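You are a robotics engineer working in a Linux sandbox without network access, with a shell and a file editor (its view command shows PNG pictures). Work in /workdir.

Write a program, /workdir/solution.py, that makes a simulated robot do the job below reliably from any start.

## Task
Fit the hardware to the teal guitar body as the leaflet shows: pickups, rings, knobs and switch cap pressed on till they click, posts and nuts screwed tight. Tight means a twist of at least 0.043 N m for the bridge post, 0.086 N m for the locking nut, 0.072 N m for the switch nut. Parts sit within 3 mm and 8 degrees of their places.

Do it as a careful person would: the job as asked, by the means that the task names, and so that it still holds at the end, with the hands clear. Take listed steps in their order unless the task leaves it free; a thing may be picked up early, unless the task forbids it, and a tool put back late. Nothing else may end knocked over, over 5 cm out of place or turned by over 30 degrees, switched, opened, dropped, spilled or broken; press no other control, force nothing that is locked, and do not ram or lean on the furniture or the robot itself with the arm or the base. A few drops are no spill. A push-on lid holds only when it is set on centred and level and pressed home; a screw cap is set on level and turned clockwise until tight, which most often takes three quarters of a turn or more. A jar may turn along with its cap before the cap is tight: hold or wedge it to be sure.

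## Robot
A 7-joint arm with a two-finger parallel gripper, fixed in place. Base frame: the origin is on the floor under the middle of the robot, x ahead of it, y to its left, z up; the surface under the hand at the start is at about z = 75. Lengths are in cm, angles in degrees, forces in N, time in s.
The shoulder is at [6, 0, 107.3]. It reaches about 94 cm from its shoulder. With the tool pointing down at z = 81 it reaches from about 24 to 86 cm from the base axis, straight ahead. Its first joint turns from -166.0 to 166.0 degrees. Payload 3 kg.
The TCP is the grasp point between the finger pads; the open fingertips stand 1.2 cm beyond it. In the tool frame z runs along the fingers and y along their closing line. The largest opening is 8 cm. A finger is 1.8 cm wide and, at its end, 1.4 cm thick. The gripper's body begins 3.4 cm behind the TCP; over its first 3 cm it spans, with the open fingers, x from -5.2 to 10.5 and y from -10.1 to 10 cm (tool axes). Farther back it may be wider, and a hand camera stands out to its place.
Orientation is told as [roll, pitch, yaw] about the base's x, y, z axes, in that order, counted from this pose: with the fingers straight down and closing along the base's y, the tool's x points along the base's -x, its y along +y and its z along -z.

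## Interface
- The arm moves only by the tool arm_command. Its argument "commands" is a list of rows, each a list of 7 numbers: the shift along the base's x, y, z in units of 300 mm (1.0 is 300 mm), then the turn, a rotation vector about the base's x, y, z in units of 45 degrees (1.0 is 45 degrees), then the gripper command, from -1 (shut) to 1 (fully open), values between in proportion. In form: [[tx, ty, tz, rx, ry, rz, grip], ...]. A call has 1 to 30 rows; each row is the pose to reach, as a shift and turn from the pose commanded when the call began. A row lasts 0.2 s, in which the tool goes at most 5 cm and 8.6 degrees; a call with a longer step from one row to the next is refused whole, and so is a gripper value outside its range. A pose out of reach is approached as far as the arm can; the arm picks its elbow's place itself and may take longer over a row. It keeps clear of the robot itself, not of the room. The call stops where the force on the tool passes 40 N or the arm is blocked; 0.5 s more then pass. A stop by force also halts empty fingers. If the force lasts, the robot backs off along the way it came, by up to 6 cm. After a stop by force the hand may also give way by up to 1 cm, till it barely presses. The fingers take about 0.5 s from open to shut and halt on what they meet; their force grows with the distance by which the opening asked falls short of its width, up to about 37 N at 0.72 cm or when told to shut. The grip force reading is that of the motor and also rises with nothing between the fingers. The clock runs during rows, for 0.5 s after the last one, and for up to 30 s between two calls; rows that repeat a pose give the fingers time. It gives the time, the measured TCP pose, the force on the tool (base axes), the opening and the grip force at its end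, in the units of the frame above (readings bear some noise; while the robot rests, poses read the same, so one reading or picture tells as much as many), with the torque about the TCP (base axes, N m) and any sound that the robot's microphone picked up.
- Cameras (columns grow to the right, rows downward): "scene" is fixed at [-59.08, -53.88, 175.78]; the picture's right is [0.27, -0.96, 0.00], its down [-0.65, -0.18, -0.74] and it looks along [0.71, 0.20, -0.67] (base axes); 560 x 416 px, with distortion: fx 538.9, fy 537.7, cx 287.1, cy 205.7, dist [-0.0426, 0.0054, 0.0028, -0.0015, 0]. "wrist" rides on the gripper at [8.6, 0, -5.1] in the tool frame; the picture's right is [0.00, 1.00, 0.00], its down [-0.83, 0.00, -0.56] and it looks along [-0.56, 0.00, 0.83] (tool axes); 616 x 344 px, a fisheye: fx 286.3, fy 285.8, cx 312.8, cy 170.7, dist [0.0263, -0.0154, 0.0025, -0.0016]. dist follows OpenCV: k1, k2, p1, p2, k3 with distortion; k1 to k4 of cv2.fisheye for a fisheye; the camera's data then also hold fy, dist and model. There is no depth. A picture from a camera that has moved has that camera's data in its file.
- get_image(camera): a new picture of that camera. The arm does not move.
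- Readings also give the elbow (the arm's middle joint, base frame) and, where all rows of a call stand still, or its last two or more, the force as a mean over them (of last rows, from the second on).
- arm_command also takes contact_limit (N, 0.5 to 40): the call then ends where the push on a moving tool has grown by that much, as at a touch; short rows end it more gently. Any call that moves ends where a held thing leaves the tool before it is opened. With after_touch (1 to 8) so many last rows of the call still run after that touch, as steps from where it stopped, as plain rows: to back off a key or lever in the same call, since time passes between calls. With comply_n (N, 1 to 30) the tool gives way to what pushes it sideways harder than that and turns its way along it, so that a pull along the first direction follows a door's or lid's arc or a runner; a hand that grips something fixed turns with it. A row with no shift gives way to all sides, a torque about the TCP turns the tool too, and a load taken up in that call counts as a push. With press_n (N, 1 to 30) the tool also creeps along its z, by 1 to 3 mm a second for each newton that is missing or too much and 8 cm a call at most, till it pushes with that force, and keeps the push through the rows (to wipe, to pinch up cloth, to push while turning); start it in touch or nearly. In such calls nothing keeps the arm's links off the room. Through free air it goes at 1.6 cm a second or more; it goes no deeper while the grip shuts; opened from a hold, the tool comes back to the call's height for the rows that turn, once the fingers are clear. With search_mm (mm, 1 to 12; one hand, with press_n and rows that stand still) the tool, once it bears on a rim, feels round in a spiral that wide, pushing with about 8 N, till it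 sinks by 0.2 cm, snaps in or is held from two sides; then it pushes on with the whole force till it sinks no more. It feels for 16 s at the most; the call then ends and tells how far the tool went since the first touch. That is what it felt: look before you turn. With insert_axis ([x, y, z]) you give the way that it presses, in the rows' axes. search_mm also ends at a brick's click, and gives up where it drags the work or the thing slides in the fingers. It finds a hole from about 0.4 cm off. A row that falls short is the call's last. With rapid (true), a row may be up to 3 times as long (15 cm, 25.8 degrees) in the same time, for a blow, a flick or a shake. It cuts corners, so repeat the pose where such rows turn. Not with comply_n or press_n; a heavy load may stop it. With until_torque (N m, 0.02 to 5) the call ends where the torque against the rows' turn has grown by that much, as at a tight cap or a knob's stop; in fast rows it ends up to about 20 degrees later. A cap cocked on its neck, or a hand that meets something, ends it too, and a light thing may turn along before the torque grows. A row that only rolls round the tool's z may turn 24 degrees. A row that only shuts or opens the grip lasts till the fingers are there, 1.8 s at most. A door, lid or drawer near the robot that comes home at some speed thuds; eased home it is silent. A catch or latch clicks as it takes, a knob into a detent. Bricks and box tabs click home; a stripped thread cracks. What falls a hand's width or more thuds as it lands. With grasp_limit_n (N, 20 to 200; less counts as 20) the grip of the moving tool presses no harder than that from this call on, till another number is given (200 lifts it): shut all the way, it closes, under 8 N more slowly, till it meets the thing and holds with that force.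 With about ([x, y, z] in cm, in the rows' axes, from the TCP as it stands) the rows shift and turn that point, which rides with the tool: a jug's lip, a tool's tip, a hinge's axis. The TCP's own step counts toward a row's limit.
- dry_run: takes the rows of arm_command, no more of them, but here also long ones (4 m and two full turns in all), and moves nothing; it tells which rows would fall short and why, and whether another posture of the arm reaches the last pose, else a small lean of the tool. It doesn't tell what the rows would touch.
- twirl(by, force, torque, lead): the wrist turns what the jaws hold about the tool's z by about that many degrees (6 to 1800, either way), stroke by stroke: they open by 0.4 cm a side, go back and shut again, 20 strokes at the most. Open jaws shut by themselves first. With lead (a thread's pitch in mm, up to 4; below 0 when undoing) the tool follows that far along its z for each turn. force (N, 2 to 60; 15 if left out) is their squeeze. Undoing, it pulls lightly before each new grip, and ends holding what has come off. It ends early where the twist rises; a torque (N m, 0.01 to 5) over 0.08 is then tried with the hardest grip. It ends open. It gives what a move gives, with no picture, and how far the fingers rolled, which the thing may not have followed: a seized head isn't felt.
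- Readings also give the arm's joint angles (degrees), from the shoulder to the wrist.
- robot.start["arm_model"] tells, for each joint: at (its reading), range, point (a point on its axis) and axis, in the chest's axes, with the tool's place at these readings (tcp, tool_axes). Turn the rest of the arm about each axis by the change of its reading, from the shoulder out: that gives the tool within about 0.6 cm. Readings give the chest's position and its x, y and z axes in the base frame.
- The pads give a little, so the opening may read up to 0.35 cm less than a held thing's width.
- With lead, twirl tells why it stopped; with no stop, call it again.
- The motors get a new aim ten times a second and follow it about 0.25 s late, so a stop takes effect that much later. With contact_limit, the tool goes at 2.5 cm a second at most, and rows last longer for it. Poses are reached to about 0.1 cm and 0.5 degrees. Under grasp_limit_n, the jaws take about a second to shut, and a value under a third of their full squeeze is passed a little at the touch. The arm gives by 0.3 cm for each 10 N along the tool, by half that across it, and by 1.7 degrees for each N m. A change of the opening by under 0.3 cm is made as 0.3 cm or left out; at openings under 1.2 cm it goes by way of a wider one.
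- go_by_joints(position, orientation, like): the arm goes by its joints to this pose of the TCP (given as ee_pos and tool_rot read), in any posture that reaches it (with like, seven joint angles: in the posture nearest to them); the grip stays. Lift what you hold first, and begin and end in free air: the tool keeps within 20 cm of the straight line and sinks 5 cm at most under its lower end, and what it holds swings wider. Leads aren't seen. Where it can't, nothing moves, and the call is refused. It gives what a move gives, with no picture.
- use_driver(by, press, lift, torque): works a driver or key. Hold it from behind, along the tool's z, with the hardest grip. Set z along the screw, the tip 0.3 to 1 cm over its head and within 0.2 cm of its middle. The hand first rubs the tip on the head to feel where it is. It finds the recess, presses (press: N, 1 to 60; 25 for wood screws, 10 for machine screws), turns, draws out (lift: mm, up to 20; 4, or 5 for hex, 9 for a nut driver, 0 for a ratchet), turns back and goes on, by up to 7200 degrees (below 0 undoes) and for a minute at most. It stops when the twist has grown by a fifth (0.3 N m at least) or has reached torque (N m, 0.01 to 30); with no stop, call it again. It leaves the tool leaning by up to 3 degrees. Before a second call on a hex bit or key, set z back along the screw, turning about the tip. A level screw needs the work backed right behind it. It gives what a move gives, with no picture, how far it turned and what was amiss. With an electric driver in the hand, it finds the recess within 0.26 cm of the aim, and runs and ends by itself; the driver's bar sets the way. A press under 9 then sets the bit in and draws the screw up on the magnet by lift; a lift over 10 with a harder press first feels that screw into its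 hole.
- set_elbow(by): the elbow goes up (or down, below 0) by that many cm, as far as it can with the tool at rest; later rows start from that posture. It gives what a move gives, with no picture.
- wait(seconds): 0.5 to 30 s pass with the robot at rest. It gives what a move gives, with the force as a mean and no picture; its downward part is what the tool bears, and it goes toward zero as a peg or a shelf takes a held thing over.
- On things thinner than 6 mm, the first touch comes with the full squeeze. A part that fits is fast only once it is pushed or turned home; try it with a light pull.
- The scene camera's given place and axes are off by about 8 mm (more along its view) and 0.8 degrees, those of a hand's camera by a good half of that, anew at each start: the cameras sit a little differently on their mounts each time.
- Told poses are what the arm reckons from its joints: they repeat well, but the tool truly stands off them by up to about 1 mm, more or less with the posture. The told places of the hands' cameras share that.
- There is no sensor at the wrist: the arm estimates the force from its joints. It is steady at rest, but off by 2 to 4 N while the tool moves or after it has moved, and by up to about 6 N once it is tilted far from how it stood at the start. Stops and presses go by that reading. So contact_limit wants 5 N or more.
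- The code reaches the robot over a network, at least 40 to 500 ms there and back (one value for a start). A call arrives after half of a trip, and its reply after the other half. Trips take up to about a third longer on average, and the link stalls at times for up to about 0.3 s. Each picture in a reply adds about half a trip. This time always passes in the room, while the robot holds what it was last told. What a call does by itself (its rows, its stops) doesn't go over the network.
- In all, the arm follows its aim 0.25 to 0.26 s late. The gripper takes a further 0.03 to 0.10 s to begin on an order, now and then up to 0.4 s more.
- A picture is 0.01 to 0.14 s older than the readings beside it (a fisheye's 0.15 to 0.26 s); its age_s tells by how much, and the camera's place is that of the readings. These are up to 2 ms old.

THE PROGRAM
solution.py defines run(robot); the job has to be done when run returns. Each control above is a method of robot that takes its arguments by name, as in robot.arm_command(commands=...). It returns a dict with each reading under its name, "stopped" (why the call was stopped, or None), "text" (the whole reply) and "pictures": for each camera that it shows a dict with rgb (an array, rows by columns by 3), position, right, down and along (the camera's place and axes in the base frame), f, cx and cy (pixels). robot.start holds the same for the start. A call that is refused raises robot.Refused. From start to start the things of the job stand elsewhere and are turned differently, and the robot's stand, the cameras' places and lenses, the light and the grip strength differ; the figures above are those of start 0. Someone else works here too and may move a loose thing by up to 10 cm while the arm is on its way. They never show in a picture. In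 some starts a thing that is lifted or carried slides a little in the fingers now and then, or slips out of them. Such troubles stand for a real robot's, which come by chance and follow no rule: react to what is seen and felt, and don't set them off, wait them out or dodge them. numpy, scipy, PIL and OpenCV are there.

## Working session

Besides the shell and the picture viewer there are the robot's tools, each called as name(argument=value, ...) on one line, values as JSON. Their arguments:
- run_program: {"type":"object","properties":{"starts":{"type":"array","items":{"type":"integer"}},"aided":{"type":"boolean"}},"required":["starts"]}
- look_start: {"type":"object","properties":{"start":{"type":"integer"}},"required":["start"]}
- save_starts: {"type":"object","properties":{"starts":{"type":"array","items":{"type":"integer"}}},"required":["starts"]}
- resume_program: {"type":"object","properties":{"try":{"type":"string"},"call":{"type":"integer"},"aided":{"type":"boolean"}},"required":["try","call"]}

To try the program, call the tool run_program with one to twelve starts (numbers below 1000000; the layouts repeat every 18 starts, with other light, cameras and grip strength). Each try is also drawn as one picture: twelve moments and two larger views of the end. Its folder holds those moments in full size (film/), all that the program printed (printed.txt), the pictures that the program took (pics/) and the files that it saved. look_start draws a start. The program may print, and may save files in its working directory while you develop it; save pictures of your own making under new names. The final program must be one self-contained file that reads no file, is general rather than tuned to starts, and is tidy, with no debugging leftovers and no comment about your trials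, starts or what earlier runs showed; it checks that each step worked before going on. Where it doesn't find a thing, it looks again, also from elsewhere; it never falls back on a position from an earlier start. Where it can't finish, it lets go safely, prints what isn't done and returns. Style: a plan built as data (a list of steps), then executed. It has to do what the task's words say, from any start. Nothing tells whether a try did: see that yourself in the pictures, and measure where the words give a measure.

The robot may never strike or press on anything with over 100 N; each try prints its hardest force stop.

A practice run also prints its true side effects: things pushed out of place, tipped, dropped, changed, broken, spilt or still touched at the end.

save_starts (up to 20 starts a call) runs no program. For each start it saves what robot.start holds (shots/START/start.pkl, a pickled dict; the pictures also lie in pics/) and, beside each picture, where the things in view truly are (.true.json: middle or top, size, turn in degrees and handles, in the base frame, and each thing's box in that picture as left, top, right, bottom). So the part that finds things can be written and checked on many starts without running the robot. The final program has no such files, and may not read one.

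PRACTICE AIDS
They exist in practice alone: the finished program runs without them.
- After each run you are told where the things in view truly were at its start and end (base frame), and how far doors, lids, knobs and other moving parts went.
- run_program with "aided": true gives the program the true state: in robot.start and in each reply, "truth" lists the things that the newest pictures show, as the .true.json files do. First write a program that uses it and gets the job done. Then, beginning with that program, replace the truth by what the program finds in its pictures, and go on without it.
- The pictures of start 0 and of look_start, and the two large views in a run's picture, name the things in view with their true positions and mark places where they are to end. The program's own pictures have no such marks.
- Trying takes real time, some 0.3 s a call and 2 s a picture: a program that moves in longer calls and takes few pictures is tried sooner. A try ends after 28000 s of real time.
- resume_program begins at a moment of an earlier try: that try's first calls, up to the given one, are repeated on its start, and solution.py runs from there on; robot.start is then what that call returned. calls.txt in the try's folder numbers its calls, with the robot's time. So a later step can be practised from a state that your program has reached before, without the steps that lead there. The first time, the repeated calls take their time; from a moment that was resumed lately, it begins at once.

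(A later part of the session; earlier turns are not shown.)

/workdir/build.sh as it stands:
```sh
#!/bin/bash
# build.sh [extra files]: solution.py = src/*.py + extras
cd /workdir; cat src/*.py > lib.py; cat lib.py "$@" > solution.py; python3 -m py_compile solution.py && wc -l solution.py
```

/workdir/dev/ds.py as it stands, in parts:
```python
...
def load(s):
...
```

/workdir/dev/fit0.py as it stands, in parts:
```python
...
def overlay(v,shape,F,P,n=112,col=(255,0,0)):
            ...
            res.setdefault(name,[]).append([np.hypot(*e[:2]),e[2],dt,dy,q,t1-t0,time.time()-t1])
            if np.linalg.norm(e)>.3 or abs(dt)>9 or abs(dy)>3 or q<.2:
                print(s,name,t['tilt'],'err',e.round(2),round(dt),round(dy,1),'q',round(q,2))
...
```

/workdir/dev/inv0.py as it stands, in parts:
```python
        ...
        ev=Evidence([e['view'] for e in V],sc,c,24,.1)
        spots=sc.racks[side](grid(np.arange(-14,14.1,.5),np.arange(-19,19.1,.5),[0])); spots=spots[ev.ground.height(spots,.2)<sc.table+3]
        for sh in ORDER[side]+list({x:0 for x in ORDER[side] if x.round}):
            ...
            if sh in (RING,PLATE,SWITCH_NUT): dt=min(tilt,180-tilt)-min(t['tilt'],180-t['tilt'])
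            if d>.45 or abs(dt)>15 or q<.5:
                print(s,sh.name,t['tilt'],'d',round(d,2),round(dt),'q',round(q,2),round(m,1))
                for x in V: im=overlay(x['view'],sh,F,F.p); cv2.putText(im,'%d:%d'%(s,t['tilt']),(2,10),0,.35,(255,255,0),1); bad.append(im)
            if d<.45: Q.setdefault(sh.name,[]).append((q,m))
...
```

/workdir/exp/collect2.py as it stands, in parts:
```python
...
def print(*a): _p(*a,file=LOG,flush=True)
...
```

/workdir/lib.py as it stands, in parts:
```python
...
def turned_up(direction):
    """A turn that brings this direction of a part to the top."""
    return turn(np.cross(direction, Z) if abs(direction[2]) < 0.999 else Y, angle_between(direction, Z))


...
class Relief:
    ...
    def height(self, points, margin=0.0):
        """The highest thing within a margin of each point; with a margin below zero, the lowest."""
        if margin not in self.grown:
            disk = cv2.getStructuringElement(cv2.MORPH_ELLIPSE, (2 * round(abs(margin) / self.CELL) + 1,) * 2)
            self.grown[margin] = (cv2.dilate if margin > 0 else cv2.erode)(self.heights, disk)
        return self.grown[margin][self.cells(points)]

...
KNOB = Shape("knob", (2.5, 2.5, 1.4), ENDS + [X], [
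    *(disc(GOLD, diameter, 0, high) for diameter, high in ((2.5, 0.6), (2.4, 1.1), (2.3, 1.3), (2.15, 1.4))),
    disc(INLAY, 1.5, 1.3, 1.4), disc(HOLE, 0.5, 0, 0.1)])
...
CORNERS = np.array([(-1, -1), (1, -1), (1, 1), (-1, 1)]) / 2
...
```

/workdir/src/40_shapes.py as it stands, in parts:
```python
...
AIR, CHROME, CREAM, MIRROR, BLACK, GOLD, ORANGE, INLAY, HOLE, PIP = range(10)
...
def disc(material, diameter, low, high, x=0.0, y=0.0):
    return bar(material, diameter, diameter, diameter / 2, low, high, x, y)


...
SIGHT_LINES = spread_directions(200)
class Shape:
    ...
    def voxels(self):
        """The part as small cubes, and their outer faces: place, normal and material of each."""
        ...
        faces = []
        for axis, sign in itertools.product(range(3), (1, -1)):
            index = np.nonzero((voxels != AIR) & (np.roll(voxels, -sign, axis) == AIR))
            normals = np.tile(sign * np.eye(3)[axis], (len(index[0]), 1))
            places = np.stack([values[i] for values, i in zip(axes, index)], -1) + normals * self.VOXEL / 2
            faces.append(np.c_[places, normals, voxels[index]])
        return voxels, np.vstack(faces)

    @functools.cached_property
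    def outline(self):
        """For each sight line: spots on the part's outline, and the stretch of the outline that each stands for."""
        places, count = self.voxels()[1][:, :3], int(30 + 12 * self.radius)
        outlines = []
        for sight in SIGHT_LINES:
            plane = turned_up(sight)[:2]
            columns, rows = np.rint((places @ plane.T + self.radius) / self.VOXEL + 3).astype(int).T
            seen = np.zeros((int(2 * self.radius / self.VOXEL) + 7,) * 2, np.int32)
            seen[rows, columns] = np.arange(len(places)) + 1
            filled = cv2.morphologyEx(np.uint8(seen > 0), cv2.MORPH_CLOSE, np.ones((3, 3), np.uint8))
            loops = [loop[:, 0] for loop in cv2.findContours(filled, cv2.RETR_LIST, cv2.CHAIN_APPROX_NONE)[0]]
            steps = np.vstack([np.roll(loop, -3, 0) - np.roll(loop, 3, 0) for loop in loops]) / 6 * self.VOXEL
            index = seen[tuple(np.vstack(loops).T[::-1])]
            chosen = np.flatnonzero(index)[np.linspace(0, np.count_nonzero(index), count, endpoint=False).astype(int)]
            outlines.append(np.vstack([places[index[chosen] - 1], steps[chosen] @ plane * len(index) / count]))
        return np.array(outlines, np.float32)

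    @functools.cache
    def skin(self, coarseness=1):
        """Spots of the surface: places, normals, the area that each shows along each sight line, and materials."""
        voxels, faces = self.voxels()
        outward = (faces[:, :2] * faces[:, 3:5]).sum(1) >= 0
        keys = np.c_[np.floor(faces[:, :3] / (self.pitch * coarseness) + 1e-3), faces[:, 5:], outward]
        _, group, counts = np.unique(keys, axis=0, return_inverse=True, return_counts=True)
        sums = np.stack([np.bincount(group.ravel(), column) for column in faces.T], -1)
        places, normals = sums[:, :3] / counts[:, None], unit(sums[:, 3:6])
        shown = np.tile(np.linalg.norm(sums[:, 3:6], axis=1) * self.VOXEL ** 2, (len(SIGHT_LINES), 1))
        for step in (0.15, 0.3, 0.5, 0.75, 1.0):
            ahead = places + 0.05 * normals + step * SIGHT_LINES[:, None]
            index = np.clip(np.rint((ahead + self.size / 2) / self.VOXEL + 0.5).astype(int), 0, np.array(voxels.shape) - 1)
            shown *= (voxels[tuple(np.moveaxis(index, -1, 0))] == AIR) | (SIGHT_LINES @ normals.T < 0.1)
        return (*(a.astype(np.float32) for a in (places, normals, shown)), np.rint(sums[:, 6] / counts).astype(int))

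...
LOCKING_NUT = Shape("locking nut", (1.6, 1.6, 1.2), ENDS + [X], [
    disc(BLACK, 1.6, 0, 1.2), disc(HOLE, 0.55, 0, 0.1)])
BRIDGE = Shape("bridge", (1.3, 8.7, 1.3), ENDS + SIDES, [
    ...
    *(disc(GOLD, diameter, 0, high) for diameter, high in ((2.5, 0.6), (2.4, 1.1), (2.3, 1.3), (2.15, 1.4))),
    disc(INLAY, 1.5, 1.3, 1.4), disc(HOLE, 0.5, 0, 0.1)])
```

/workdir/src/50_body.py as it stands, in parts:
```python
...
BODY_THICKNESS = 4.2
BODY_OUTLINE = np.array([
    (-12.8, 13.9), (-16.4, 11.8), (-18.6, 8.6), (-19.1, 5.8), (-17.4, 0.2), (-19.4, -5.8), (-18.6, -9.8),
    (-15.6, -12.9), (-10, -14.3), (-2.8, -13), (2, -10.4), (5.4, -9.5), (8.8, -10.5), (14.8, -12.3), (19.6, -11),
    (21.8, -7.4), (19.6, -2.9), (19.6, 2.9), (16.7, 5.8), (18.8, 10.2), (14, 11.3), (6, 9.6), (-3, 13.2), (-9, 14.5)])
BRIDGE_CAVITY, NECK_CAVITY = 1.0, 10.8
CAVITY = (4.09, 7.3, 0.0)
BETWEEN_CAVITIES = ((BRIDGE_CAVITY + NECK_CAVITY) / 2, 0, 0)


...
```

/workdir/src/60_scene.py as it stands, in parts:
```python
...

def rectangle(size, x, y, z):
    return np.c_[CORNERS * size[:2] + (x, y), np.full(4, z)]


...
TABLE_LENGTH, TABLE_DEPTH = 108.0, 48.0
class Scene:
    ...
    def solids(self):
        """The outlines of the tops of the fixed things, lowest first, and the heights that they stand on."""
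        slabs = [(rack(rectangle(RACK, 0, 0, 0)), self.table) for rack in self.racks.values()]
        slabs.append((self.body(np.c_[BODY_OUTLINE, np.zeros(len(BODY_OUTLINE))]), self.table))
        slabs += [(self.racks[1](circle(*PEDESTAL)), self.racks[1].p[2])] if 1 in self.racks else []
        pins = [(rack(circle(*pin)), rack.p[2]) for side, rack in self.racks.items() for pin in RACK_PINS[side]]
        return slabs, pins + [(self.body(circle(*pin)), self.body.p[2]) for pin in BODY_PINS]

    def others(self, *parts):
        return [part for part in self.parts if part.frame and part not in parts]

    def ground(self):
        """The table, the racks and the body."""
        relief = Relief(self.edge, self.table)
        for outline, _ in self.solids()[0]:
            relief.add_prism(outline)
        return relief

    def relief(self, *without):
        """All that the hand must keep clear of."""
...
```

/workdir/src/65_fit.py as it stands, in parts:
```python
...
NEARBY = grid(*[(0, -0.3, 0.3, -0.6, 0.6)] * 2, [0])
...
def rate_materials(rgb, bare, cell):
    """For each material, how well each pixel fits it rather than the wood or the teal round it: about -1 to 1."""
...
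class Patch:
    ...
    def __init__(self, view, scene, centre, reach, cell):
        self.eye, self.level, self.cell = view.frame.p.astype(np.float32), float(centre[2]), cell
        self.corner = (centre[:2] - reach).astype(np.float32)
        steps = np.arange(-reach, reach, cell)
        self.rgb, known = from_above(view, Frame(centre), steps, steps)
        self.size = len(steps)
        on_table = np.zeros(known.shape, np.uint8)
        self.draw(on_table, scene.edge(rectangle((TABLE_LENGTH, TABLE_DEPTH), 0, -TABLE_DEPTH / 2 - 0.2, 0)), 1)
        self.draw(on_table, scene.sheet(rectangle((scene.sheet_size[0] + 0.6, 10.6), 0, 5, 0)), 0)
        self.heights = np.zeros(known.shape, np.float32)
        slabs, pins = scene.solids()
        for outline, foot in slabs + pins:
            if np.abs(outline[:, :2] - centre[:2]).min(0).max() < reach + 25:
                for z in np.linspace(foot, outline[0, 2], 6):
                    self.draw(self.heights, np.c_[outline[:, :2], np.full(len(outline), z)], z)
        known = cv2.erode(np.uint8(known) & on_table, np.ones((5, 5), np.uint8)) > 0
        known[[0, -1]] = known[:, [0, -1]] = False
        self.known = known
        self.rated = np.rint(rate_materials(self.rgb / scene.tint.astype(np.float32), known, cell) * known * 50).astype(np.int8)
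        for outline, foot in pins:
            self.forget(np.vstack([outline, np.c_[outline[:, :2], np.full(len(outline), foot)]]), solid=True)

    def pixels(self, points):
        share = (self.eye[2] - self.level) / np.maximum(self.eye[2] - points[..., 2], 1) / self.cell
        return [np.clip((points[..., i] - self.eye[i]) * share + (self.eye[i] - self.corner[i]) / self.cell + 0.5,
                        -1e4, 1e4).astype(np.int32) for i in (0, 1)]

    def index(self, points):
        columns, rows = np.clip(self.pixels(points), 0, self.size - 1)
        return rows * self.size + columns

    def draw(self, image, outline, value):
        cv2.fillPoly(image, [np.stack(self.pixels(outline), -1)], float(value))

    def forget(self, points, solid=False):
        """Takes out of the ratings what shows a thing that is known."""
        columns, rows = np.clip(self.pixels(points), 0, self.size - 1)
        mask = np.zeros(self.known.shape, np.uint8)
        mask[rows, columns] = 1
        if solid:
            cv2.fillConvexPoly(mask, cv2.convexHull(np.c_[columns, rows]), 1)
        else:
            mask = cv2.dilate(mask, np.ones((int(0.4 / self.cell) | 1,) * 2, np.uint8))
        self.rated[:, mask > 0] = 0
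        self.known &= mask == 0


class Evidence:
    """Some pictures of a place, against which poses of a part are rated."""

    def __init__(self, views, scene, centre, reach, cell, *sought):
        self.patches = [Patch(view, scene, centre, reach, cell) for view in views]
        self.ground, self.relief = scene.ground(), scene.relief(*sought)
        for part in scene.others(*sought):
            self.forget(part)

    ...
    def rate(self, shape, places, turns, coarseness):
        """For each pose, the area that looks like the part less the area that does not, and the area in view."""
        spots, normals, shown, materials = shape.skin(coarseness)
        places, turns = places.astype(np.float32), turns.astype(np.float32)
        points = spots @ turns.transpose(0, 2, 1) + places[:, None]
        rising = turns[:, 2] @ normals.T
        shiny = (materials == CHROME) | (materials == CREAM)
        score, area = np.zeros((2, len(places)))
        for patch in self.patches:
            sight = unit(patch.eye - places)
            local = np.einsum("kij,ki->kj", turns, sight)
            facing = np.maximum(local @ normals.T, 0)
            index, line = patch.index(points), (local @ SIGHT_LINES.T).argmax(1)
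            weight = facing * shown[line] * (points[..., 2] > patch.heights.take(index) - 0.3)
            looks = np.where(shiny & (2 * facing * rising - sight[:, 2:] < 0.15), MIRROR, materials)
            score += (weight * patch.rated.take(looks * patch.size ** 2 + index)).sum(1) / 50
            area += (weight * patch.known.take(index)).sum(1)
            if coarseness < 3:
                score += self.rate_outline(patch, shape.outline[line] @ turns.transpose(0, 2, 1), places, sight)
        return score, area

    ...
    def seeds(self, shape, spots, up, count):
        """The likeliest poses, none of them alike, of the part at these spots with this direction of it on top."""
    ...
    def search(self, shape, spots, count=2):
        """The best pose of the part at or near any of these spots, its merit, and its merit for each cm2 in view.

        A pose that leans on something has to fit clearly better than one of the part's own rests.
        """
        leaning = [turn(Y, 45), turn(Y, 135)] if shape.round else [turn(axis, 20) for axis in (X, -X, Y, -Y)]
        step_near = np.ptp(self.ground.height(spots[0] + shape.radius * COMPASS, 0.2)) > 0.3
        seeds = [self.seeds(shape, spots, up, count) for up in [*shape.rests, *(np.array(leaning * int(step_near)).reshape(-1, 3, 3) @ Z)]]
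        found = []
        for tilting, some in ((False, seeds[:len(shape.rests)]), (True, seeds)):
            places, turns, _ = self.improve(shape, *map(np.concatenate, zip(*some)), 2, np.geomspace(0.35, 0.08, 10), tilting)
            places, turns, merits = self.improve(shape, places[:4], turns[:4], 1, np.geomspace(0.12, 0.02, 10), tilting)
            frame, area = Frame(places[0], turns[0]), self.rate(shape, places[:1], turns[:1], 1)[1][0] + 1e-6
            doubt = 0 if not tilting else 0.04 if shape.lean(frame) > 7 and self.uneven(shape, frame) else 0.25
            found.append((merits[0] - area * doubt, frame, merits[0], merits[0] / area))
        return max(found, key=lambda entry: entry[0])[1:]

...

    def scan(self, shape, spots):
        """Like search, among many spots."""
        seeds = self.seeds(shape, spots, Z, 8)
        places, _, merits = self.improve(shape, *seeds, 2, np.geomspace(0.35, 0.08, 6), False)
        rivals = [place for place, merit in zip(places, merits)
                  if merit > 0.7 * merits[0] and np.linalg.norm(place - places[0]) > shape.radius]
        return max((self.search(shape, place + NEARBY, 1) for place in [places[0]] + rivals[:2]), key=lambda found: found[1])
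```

View /workdir/pics/tmp.png

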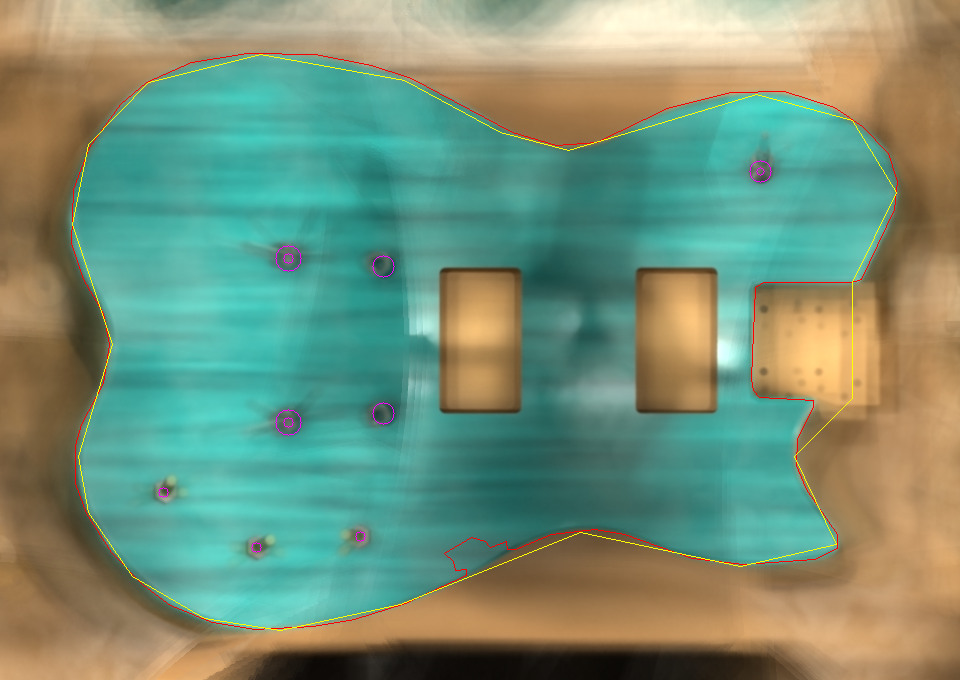

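```bash
cd /workdir && python - <<'E'
s=open('src/50_body.py').read()
a=s.index("BODY_OUTLINE = np"); b=s.index("BRIDGE_CAVITY, NECK_CAVITY =")
s=s[:a]+'''BODY_OUTLINE = np.array([
    (-18.6, -9.6), (-19.4, -7.5), (-19.4, -4.8), (-18.8, -3.0), (-17.8, -1.3), (-17.6, 0.2), (-17.8, 2.2), (-19.0, 4.2),
    (-19.2, 7.2), (-18.7, 8.7), (-17.4, 10.6), (-14.5, 13.2), (-12.4, 14.1), (-10.3, 14.5), (-5.3, 14.0), (-2.8, 13.2),
    (4.6, 9.7), (6.8, 9.5), (8.2, 9.7), (11.6, 10.9), (14.2, 11.2), (17.7, 11.0), (18.8, 10.4), (18.8, 9.7), (17.3, 7.5),
    (16.8, 6.2), (16.8, 5.0), (17.7, 3.1), (20.0, 3.0), (20.1, -3.0), (21.7, -6.5), (21.8, -8.0), (21.4, -9.4),
    (18.7, -11.6), (16.2, -12.4), (13.5, -12.4), (10.4, -11.6), (6.8, -9.9), (4.8, -9.8), (2.6, -10.4), (-2.4, -13.1),
    (-4.4, -13.8), (-7.2, -14.3), (-10.6, -14.4), (-13.4, -13.9), (-15.7, -12.9), (-17.0, -11.8)])
'''+s[b:]
open('src/50_body.py','w').write(s)
s=open('src/65_fit.py').read()
a=s.index("        on_table = np.zeros"); b=s.index("    def pixels(")
s=s[:a]+'''        plain, self.heights = np.zeros(known.shape, np.uint8), np.zeros(known.shape, np.float32)
        self.draw(plain, scene.edge(rectangle((TABLE_LENGTH, TABLE_DEPTH), 0, -TABLE_DEPTH / 2 - 0.2, 0)), 1)
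        slabs, pins = scene.solids()
        for outline, foot in slabs + pins:
            for z in np.linspace(foot, outline[0, 2], 8):
                self.draw(self.heights, at_height(outline, z), z)
        plain[(self.heights > scene.table + 0.1) & (self.heights < scene.body.p[2] - 0.1) & self.covers(scene.body_wall())] = 0
        self.draw(plain, scene.body(at_height(BODY_OUTLINE, 0)), 0, 0.5)
        for points in scene.hiding():
            plain[self.covers(points)] = 0
        self.known = cv2.erode(np.uint8(known) & plain, np.ones((int(0.25 / cell) | 1,) * 2, np.uint8)) > 0
        rated = rate_materials(self.rgb / scene.tint.astype(np.float32), self.known, cell)
        self.known[[0, -1]] = self.known[:, [0, -1]] = False
        self.rated = np.rint(rated * self.known * 50).astype(np.int8)

'''+s[b:]
a=s.index("    def draw(self"); b=s.index("class Evidence")
s=s[:a]+'''    def draw(self, image, outline, value):
        cv2.fillPoly(image, [np.stack(self.pixels(outline), -1)], float(value))

    def hide(self, image, points):
        cv2.fillConvexPoly(image, cv2.convexHull(np.stack(self.pixels(points), -1)), 0)

    def forget(self, points):
        """Takes out of the ratings what shows a thing that is known."""
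        mask = np.zeros(self.known.shape, np.uint8)
        mask.flat[self.index(points)] = 1
        mask = cv2.dilate(mask, np.ones((int(0.45 / self.cell) | 1,) * 2, np.uint8))
        self.rated[:, mask > 0] = 0
        self.known &= mask == 0


'''+s[b:]
s=s.replace("""        plain[(self.heights > scene.table + 0.1) & (self.heights < scene.body.p[2] - 0.1) & self.covers(scene.body_wall())] = 0
        self.draw(plain, scene.body(at_height(BODY_OUTLINE, 0)), 0, 0.5)
        for points in scene.hiding():
            plain[self.covers(points)] = 0
""","""        for z in np.linspace(-BODY_THICKNESS, 0, 12):
            self.draw(plain, scene.body(at_height(BODY_OUTLINE * 1.01, z)), 0)
        self.draw(plain, scene.body(at_height(BODY_OUTLINE * 0.97, 0)), 1)
        for points in [scene.stand()] + [np.vstack([outline, at_height(outline, foot)]) for outline, foot in pins]:
            self.hide(plain, points)
""")
s=s.replace("merits[0] / area))","merits[0] / area))").replace("[1][0] + 1e-6","[1][0] + np.prod(shape.size[:2]) / 2")
open('src/65_fit.py','w').write(s)
s=open('src/60_scene.py').read()
s=s.replace("def rectangle(","""def at_height(points, z):
    return np.c_[points[:, :2], np.full(len(points), z)]


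def rectangle(""").replace("np.c_[CORNERS * size[:2] + (x, y), np.full(4, z)]","at_height(CORNERS * size[:2] + (x, y), z)").replace("np.c_[BODY_OUTLINE, np.zeros(len(BODY_OUTLINE))]","at_height(BODY_OUTLINE, 0)")
s=s.replace("""    def others(""","""    def stand(self):
        \"\"\"The corners of the lower part of the leaflet and of what props it.\"\"\"
        sheet = self.sheet(rectangle((self.sheet_size[0] + 1.6, 10.6), 0, 5, 0.3))
        return np.vstack([sheet, at_height(self.sheet(rectangle(self.sheet_size + 1.6, 0, 15.5, 0)), self.table)])

    def others(""")
open('src/60_scene.py','w').write(s)
s=open('dev/inv0.py').read()
s=s.replace("spots=spots[ev.ground.height(spots,.2)<sc.table+3]","spots=spots[(ev.ground.height(spots,.2)<sc.table+3)&(ev.relief.height(spots,.2)<sc.table+3)]")
s=s.replace("            if d>.45 or","            if sh is KNOB and d>3 and q>.6: continue\n            if d>.45 or")
open('dev/inv0.py','w').write(s)
E
./build.sh; cd dev; export OMP_NUM_THREADS=1; python inv0.py "range(9)" ../pics/tmp.png > /tmp/a.txt 2>&1 & cd /workdir/dev; export OMP_NUM_THREADS=1;  python inv0.py "range(9,18)" ../pics/tmp2.png; wait; cat /tmp/a.txt
```

```text
1068 solution.py
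9 switch nut 90 d 19.62 0 q 0.32 0.7
10 knob 38 d 0.17 103 q 0.96 30.6
10 bridge 15 d 19.0 29 q 0.53 7.6
11 switch nut 45 d 12.76 -45 q 0.33 0.7
11 bridge 90 d 16.85 0 q 0.3 2.9
12 bridge 0 d 0.16 0 q 0.49 37.9
12 bridge post 0 d 4.15 0 q 0.29 0.8
13 bridge post 46 d 13.94 -9 q 0.07 0.1
13 bridge post 46 d 9.83 -9 q 0.23 2.6
14 bridge 22 d 30.09 68 q 0.22 2.1
15 switch nut 48 d 24.51 -48 q 0.13 0.3
16 bridge post 0 d 11.13 0 q 0.23 0.6
17 switch nut 49 d 27.82 -3 q 0.29 0.7
17 tailpiece 15 d 0.23 99 q 0.7 57.5
black pickup     [[0.7, 0.9, 0.96], [87.5, 114.15, 166.13]]
bridge           [[0.49, 0.62, 0.8], [28.49, 37.33, 51.87]]
bridge post      [[0.61, 0.9, 1.0], [7.24, 12.17, 16.92]]
chrome pickup    [[0.59, 0.62, 0.77], [74.48, 91.58, 122.09]]
knob             [[0.67, 0.87, 1.01], [11.27, 22.37, 30.69]]
locking nut      [[0.75, 0.85, 1.04], [8.28, 11.5, 15.98]]
pickup ring      [[0.9, 1.02, 1.21], [87.39, 116.93, 140.8]]
switch cap       [[1.05, 1.24, 1.31], [6.47, 11.83, 13.79]]
switch nut       [[0.61, 0.91, 1.0], [6.59, 10.55, 12.18]]
switch plate     [[1.05, 1.14, 1.22], [24.94, 37.04, 44.8]]
tailpiece        [[0.65, 0.8, 0.97], [57.46, 73.55, 94.35]]
time             [[30.57, 32.34, 36.2], [0.0, 0.0, 0.0]]
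x bridge post    [[0.15, 0.37, 0.51], [0.54, 1.21, 6.09]]
x knob           [[0.05, 0.07, 0.33], [0.15, 0.22, 1.23]]
x locking nut    [[0.09, 0.28, 0.57], [0.12, 0.42, 1.38]]
x switch cap     [[0.0, 0.22, 0.68], [0.0, 0.16, 0.53]]
x switch nut     [[0.13, 0.26, 0.41], [0.37, 0.62, 4.79]]
x switch plate   [[0.07, 0.1, 0.31], [0.45, 0.64, 6.39]]
/workdir/dev/fit0.py:26: RuntimeWarning: invalid value encountered in divide
  return np.ascontiguousarray((255*np.clip(im/np.percentile(im,99.5),0,1)**.7).astype('u1')),pr
/workdir/dev/fit0.py:26: RuntimeWarning: invalid value encountered in cast
  return np.ascontiguousarray((255*np.clip(im/np.percentile(im,99.5),0,1)**.7).astype('u1')),pr
0 chrome pickup 16 d 0.11 0 q 0.48 58.8
2 knob 41 d 0.1 99 q 0.99 27.1
3 knob 33 d 0.21 114 q 0.93 24.0
4 switch cap 90 d 9.51 -5 q 0.73 0.6
6 switch nut 0 d 21.69 71 q 0.15 0.3
6 bridge 0 d 0.24 0 q 0.38 29.0
6 locking nut 0 d 0.25 90 q 0.62 7.7
6 locking nut 0 d 0.27 90 q 0.6 6.3
7 chrome pickup 17 d 0.23 -1 q 0.39 50.5
7 bridge 0 d 0.2 0 q 0.4 22.9
8 chrome pickup 19 d 0.19 -1 q 0.39 65.7
8 locking nut 90 d 0.11 -90 q 0.7 9.6
black pickup     [[0.72, 0.78, 0.99], [91.97, 122.62, 170.17]]
bridge           [[0.38, 0.57, 0.66], [22.87, 43.39, 48.34]]
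bridge post      [[0.67, 0.82, 1.05], [6.39, 10.53, 16.62]]
chrome pickup    [[0.39, 0.63, 0.73], [50.53, 93.99, 120.88]]
knob             [[0.81, 0.88, 0.99], [17.74, 26.7, 33.16]]
locking nut      [[0.6, 0.84, 0.96], [6.32, 9.56, 14.47]]
pickup ring      [[0.87, 1.07, 1.2], [78.89, 113.22, 132.01]]
switch cap       [[0.94, 1.09, 1.17], [7.3, 10.44, 12.74]]
switch nut       [[0.74, 0.89, 1.06], [6.51, 8.19, 12.33]]
switch plate     [[1.02, 1.14, 1.18], [25.65, 37.01, 39.88]]
tailpiece        [[0.76, 0.8, 0.85], [52.19, 71.82, 101.68]]
time             [[30.87, 33.65, 39.12], [0.0, 0.0, 0.0]]
x bridge post    [[0.13, 0.2, 0.47], [0.27, 0.57, 6.75]]
x knob           [[0.0, 0.07, 0.14], [0.01, 0.25, 0.46]]
x locking nut    [[0.15, 0.23, 0.43], [0.21, 0.36, 1.09]]
x switch cap     [[0.0, 0.1, 0.53], [0.0, 0.06, 0.4]]
x switch nut     [[0.1, 0.29, 0.46], [0.17, 0.53, 1.5]]
x switch plate   [[0.04, 0.14, 0.28], [0.21, 0.88, 5.51]]/workdir/dev/fit0.py:26: RuntimeWarning: invalid value encountered in divide
  return np.ascontiguousarray((255*np.clip(im/np.percentile(im,99.5),0,1)**.7).astype('u1')),pr
/workdir/dev/fit0.py:26: RuntimeWarning: invalid value encountered in cast
  return np.ascontiguousarray((255*np.clip(im/np.percentile(im,99.5),0,1)**.7).astype('u1')),pr
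```

```bash
cd /workdir && python - <<'E'
s=open('src/65_fit.py').read()
s=s.replace("""            score += (weight * patch.rated.take(looks * patch.size ** 2 + index)).sum(1) / 50
""","""            rated = patch.rated.take(looks * patch.size ** 2 + index)
            score += (weight * (rated if coarseness < 3 else np.maximum(rated, 0))).sum(1) / 50
""")
a=s.index("    def scan(")
s=s[:a]+'''    def scan(self, shape, spots):
        """Like search, among many spots."""
        places, turns = self.seeds(shape, spots, Z, 12)
        scores = self.rate(shape, places, turns, 3)[0]
        apart = []
        for place in places[scores >= 0.5 * scores[0]]:
            if all(np.linalg.norm(place - other) > shape.radius for other in apart):
                apart.append(place)
        reach = max(1, shape.radius / 3)
        return max((self.search(shape, place + NEARBY * reach, 1) for place in apart[:3]), key=lambda found: found[1])
'''
open('src/65_fit.py','w').write(s)
s=open('dev/inv0.py').read()
s=s.replace("im=overlay(x['view'],sh,F,F.p)","im=overlay(x['view'],sh,F,np.array(t['centre']))").replace("q<.5","q<.35")
open('dev/inv0.py','w').write(s)
E
./build.sh; cd dev; export OMP_NUM_THREADS=1; python -W ignore inv0.py "(0,2,4,6,7,8,9,10)" ../pics/tmp.png > /tmp/a.txt 2>&1 & cd /workdir/dev; export OMP_NUM_THREADS=1;  python -W ignore inv0.py "range(11,18)" ../pics/tmp2.png | grep -v '\[\['; wait; grep -v '^[a-s].*\[\[' /tmp/a.txt; python - <<'E'
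import cv2,numpy as np
cv2.imwrite('/workdir/pics/tmp.png',np.vstack([cv2.imread('/workdir/pics/tmp.png'),cv2.imread('/workdir/pics/tmp2.png')]))
E
```

```text
1072 solution.py
12 bridge post 125 d 0.09 0 q 0.33 4.3
2 knob 41 d 0.11 99 q 1.0 27.2
2 knob 38 d 0.1 103 q 0.8 22.4
6 locking nut 0 d 0.24 90 q 0.62 7.7
6 locking nut 0 d 0.26 90 q 0.59 6.2
10 knob 38 d 0.15 103 q 0.98 30.8
tailpiece        [[0.72, 0.8, 0.97], [52.12, 72.08, 101.69]]
time             [[35.89, 38.35, 43.43], [0.0, 0.0, 0.0]]
x bridge post    [[-0.01, 0.08, 0.18], [-0.06, 0.69, 1.21]]
x knob           [[-0.66, -0.49, 0.04], [-16.84, -7.58, 0.15]]
x locking nut    [[-0.68, 0.17, 0.45], [-9.22, 0.25, 1.34]]
x switch cap     [[-0.33, 0.16, 0.3], [-0.31, 0.1, 0.26]]
x switch nut     [[0.17, 0.37, 0.51], [0.31, 0.96, 1.29]]
x switch plate   [[0.07, 0.12, 0.26], [0.53, 1.37, 3.27]]
```

View /workdir/pics/tmp.png

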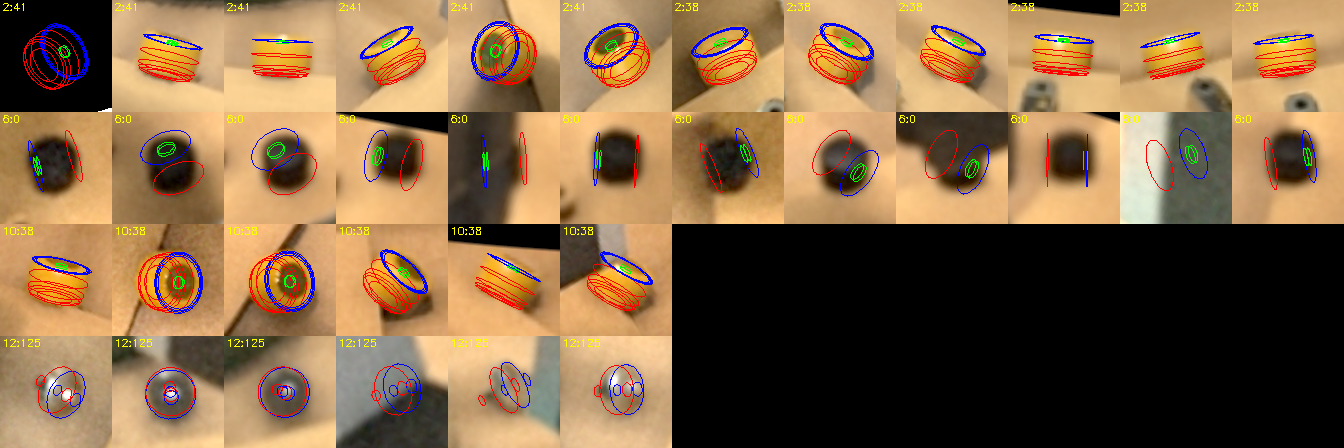

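```bash
cd /workdir && python - <<'E'
s=open('src/40_shapes.py').read()
a=s.index("    @functools.cached_property\n    def outline"); b=s.index("    @functools.cache\n    def skin")
s=s[:a]+'''    @functools.cached_property
    def outline(self):
        """For each sight line: spots on the edges of the part and of its marks, then the stretch that each stands for."""
        faces, count = self.voxels()[1], int(40 + 12 * self.radius)
        marks = faces[np.isin(faces[:, 6], (HOLE, INLAY)) & (faces[:, 5] != 0)]
        outlines = []
        for sight in SIGHT_LINES:
            edges = np.vstack([self.edges(some[:, :3], sight) for some in (faces, marks[marks[:, 5] * sight[2] > 0.4])])
            chosen = edges[np.linspace(0, len(edges), count, endpoint=False).astype(int)]
            outlines.append(np.vstack([chosen[:, :3], chosen[:, 3:] * len(edges) / count]))
        return np.array(outlines, np.float32)

    def edges(self, places, sight):
        """Those of the places that lie on their outline, each with the step to the next."""
        plane = turned_up(sight)[:2]
        columns, rows = np.rint((places @ plane.T + self.radius) / self.VOXEL + 3).astype(int).T
        seen = np.zeros((int(2 * self.radius / self.VOXEL) + 7,) * 2, np.int32)
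        seen[rows, columns] = np.arange(len(places)) + 1
        filled = cv2.morphologyEx(np.uint8(seen > 0), cv2.MORPH_CLOSE, np.ones((3, 3), np.uint8))
        edges = [np.zeros((0, 6))]
        for loop in cv2.findContours(filled, cv2.RETR_LIST, cv2.CHAIN_APPROX_NONE)[0]:
            index, steps = seen[loop[:, 0, 1], loop[:, 0, 0]], (np.roll(loop, -3, 0) - np.roll(loop, 3, 0))[:, 0] / 6
            edges.append(np.c_[places[index - 1], steps @ plane * self.VOXEL][index > 0])
        return np.vstack(edges)

'''+s[b:]
s=s.replace("disc(HOLE, 0.55, 0, 0.1)","disc(HOLE, 0.7, 0, 0.1)").replace("disc(INLAY, 1.5, 1.3, 1.4), disc(HOLE, 0.5, 0, 0.1)","disc(INLAY, 1.5, 1.3, 1.4), disc(HOLE, 0.62, 0, 0.1)")
open('src/40_shapes.py','w').write(s)
s=open('src/65_fit.py').read()
s=s.replace("+ np.prod(shape.size[:2]) / 2","+ np.prod(shape.size[:2])")
open('src/65_fit.py','w').write(s)
s=open('dev/fit0.py').read()
s=s.replace("or q<.2:","or q<.3:")
open('dev/fit0.py','w').write(s)
E
./build.sh; cd dev; export OMP_NUM_THREADS=1; python -W ignore inv0.py "(2,3,6,8,10,12,17)" ../pics/tmp2.png > /tmp/a.txt 2>&1 & cd /workdir/dev; export OMP_NUM_THREADS=1; python fit0.py "range(18)"; wait; cat /tmp/a.txt
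```

```text
1079 solution.py
4 bridge 0 err [-0.02  0.25  0.04] 12 0.4 q 0.79
7 bridge post 125 err [ 0.34 -0.    0.16] 0 0 q 0.58
8 chrome pickup 19 err [-0.14  0.16  0.07] 0 3.1 q 0.81
14 bridge 22 err [ 0.13 -0.15  0.05] -6 3.6 q 0.79
15 bridge 0 err [0.07 0.16 0.09] 12 0.3 q 0.86
15 bridge post 125 err [-0.02  0.01  0.25] -88 0 q 0.5
16 control knob 45 err [-0.01 -0.21 -0.3 ] -6 0 q 0.78
tailpiece      18 xy 0.12/0.23 z 0.04+-0.06 tilt 0.0 yaw 0.2 q 0.84 min 0.76 t 0.2 0.8
control knob   41 xy 0.13/0.21 z 0.06+-0.10 tilt 0.0 yaw 0.0 q 0.82 min 0.55 t 0.1 0.5
locking nut    35 xy 0.13/0.22 z -0.04+-0.05 tilt 0.0 yaw 0.0 q 0.83 min 0.69 t 0.1 0.4
bridge         18 xy 0.15/0.25 z 0.04+-0.05 tilt 0.0 yaw 0.3 q 0.78 min 0.66 t 0.1 0.9
bridge post    36 xy 0.15/0.34 z 0.05+-0.07 tilt 0.0 yaw 0.0 q 0.83 min 0.50 t 0.1 0.3
chrome pickup  18 xy 0.11/0.21 z 0.07+-0.06 tilt 0.0 yaw 0.4 q 0.82 min 0.71 t 0.1 1.9
pickup ring    36 xy 0.10/0.28 z 0.03+-0.06 tilt 0.0 yaw 0.3 q 0.78 min 0.71 t 0.2 0.8
switch cap     18 xy 0.10/0.26 z 0.01+-0.06 tilt 0.0 yaw 0.0 q 1.19 min 1.11 t 0.1 0.3
black pickup   18 xy 0.14/0.28 z 0.02+-0.07 tilt 0.0 yaw 0.5 q 0.84 min 0.78 t 0.1 2.0
switch plate   18 xy 0.10/0.26 z 0.04+-0.05 tilt 0.0 yaw 0.0 q 0.89 min 0.85 t 0.1 0.2
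switch nut     17 xy 0.12/0.24 z 0.05+-0.07 tilt 0.0 yaw 0.0 q 0.87 min 0.72 t 0.1 0.4
6 locking nut 0 d 0.23 90 q 0.56 7.6
6 locking nut 0 d 0.25 90 q 0.52 6.1
10 knob 0 d 8.99 90 q 0.59 11.7
12 knob 0 d 25.55 38 q 0.58 12.8
12 bridge post 125 d 0.11 0 q 0.28 4.1
black pickup     [[0.66, 0.8, 0.87], [92.19, 119.81, 169.3]]
bridge           [[0.43, 0.55, 0.74], [31.1, 43.8, 55.66]]
bridge post      [[0.28, 0.8, 0.87], [4.14, 11.47, 16.63]]
chrome pickup    [[0.41, 0.63, 0.69], [71.91, 88.43, 120.85]]
knob             [[0.69, 0.9, 0.98], [19.91, 29.61, 35.87]]
locking nut      [[0.52, 0.8, 0.91], [6.15, 11.14, 14.17]]
pickup ring      [[0.73, 0.87, 0.97], [78.59, 113.46, 126.59]]
switch cap       [[0.95, 1.1, 1.24], [8.45, 12.33, 12.69]]
switch nut       [[0.5, 0.62, 0.9], [6.71, 8.31, 10.95]]
switch plate     [[0.92, 0.97, 1.04], [30.16, 37.04, 45.02]]
tailpiece        [[0.68, 0.75, 0.92], [53.78, 76.23, 105.34]]
time             [[42.69, 44.51, 48.96], [0.0, 0.0, 0.0]]
x bridge post    [[-0.05, 0.06, 0.07], [-0.45, 0.68, 0.74]]
x knob           [[-0.45, -0.24, 0.03], [-16.57, -2.01, 0.21]]
x locking nut    [[-0.63, 0.03, 0.36], [-9.23, 0.09, 1.29]]
x switch cap     [[-0.21, 0.11, 0.2], [-0.33, 0.13, 0.31]]
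x switch nut     [[0.07, 0.19, 0.33], [0.26, 0.72, 1.49]]
x switch plate   [[-0.26, 0.06, 0.21], [-6.96, 0.82, 3.2]]
```

```bash
cd /workdir && sed 's/ J\[[^]]*\]//' runs/015_start5/log.txt | tail -n +2 | cut -c1-190 | head -42; echo; sed 's/ J\[[^]]*\]//' runs/016_start18/log.txt | tail -n 22| cut -c1-190; python - <<'E'
import json
for r in ('012_start0','016_start18'):
    d=json.load(open(f'/workdir/runs/{r}/pics/000_wrist.json')); print(d['position'])
E
```

```text
EXP 5
SHORT [44.02 14.73 89.52  0.    0.    9.67] [44.01, 14.73, 89.58] F[-0.2  1.3 -1.1] w8.0 | 
track [ 0.01 -0.01  0.  ] 0.05 87
  TRUE tailpiece [31.2, -18.3, 76.7] -31.0 0 [76.1, 77.2] in body [-29.94  11.21  -2.49]
pick tailpiece [31.16, -18.34, 77.41] F[-0.9  0.4  0.5] w1.76 | 

{'teal guitar body': 1, 'tailpiece': 1, 'bridge': 1, 'switch plate': 1, 'bridge post': 2, 'locking nut': 2, 'chrome pickup': 1, 'black pickup': 1, 'pickup ring': 2, 'switch nut': 1, 'switch 
EXP 0
SHORT [ 41.55 -20.7   89.48   0.     0.   -35.46] [41.51, -20.68, 89.43] F[ 0.5 -0.1 -0.5] w8.01 | 
track [-0.   -0.05  0.  ] 0.05 79
  TRUE switch plate [60.5, 11.0, 77.2] -135.0 0 [77.1, 77.3] in body [39.03  7.96 -1.95]
pick switch plate [60.53, 11.03, 78.14] F[-0.8 -0.2 -0.9] w3.19 | 
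over [54.86, -17.54, 82.8] F[-0.3  0.3  2.8] w3.19 | 
down h=0.81 [54.91, -17.59, 81.0] F[ 0.  -3.2  2.4] w3.19 | stopped in row 15: the force on the tool changed by as much 
  TRUE switch plate [54.7, -17.3, 79.3] 90.0 0 [79.2, 79.4] in body [15.03 -8.13  0.15]
SHORT [ 41.58 -20.73  89.48   0.     0.   -35.42] [41.6, -20.76, 89.52] F[-0.2 -0.8  0. ] w4.18 | 
track [0.   0.01 0.  ] 0.01 82
  TRUE switch nut [66.1, 14.0, 75.4] 113.0 180 [75.0, 75.7] in body [45.12  6.15 -3.75]
pick switch nut [66.16, 13.94, 76.3] F[ 0.8 -3.5  5.6] w1.72 | 
over [54.82, -17.52, 83.12] F[-0.3 -2.  -1.7] w1.72 | 
down h=0.74 [54.85, -17.47, 81.19] F[-1.  -0.3  0.1] w1.72 | stopped in row 14: the force on the tool changed by as much 
{'press_n': 5, 'search_mm': 3} h=0.71 [54.75, -17.44, 81.16] F[-0.5 -0.4  4.7] w1.72 | the tool went since the first touch: [-0.07, 0.02, -0.01] | stopped in row 3: it sank and bears again, 
twirl {'by': 720, 'force': 15, 'torque': 0.11, 'lead': 1} h=0.49 [54.69, -17.37, 80.94] F[-1.   0.1 -0.5] w2.84 | fingers rolled: 720.0 | strokes: 6
twirl {'by': 720, 'force': 15, 'torque': 0.11, 'lead': 1} h=0.29 [54.69, -17.36, 80.74] F[-1.   1.6 -0.4] w2.84 | fingers rolled: 720.0 | strokes: 6
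twirl {'by': 720, 'force': 15, 'torque': 0.11, 'lead': 1} h=0.19 [54.7, -17.33, 80.64] F[-1.8 -0.8 -0.7] w2.86 | fingers rolled: 720.0 | strokes: 6
twirl {'by': 720, 'force': 15, 'torque': 0.11, 'lead': 1} h=0.19 [54.69, -17.3, 80.64] F[ 0.6 -0.4  1. ] w2.86 | fingers rolled: 2.0 | strokes: 2 | stopped: the twist at the wrist rose to th
  TRUE switch nut [54.6, -17.3, 79.7] 18.0 180 [79.4, 80.1] in body [14.95 -8.06  0.55]
[36.29, -1.01, 115.56]
[15.65, -35.7, 111.49]
```

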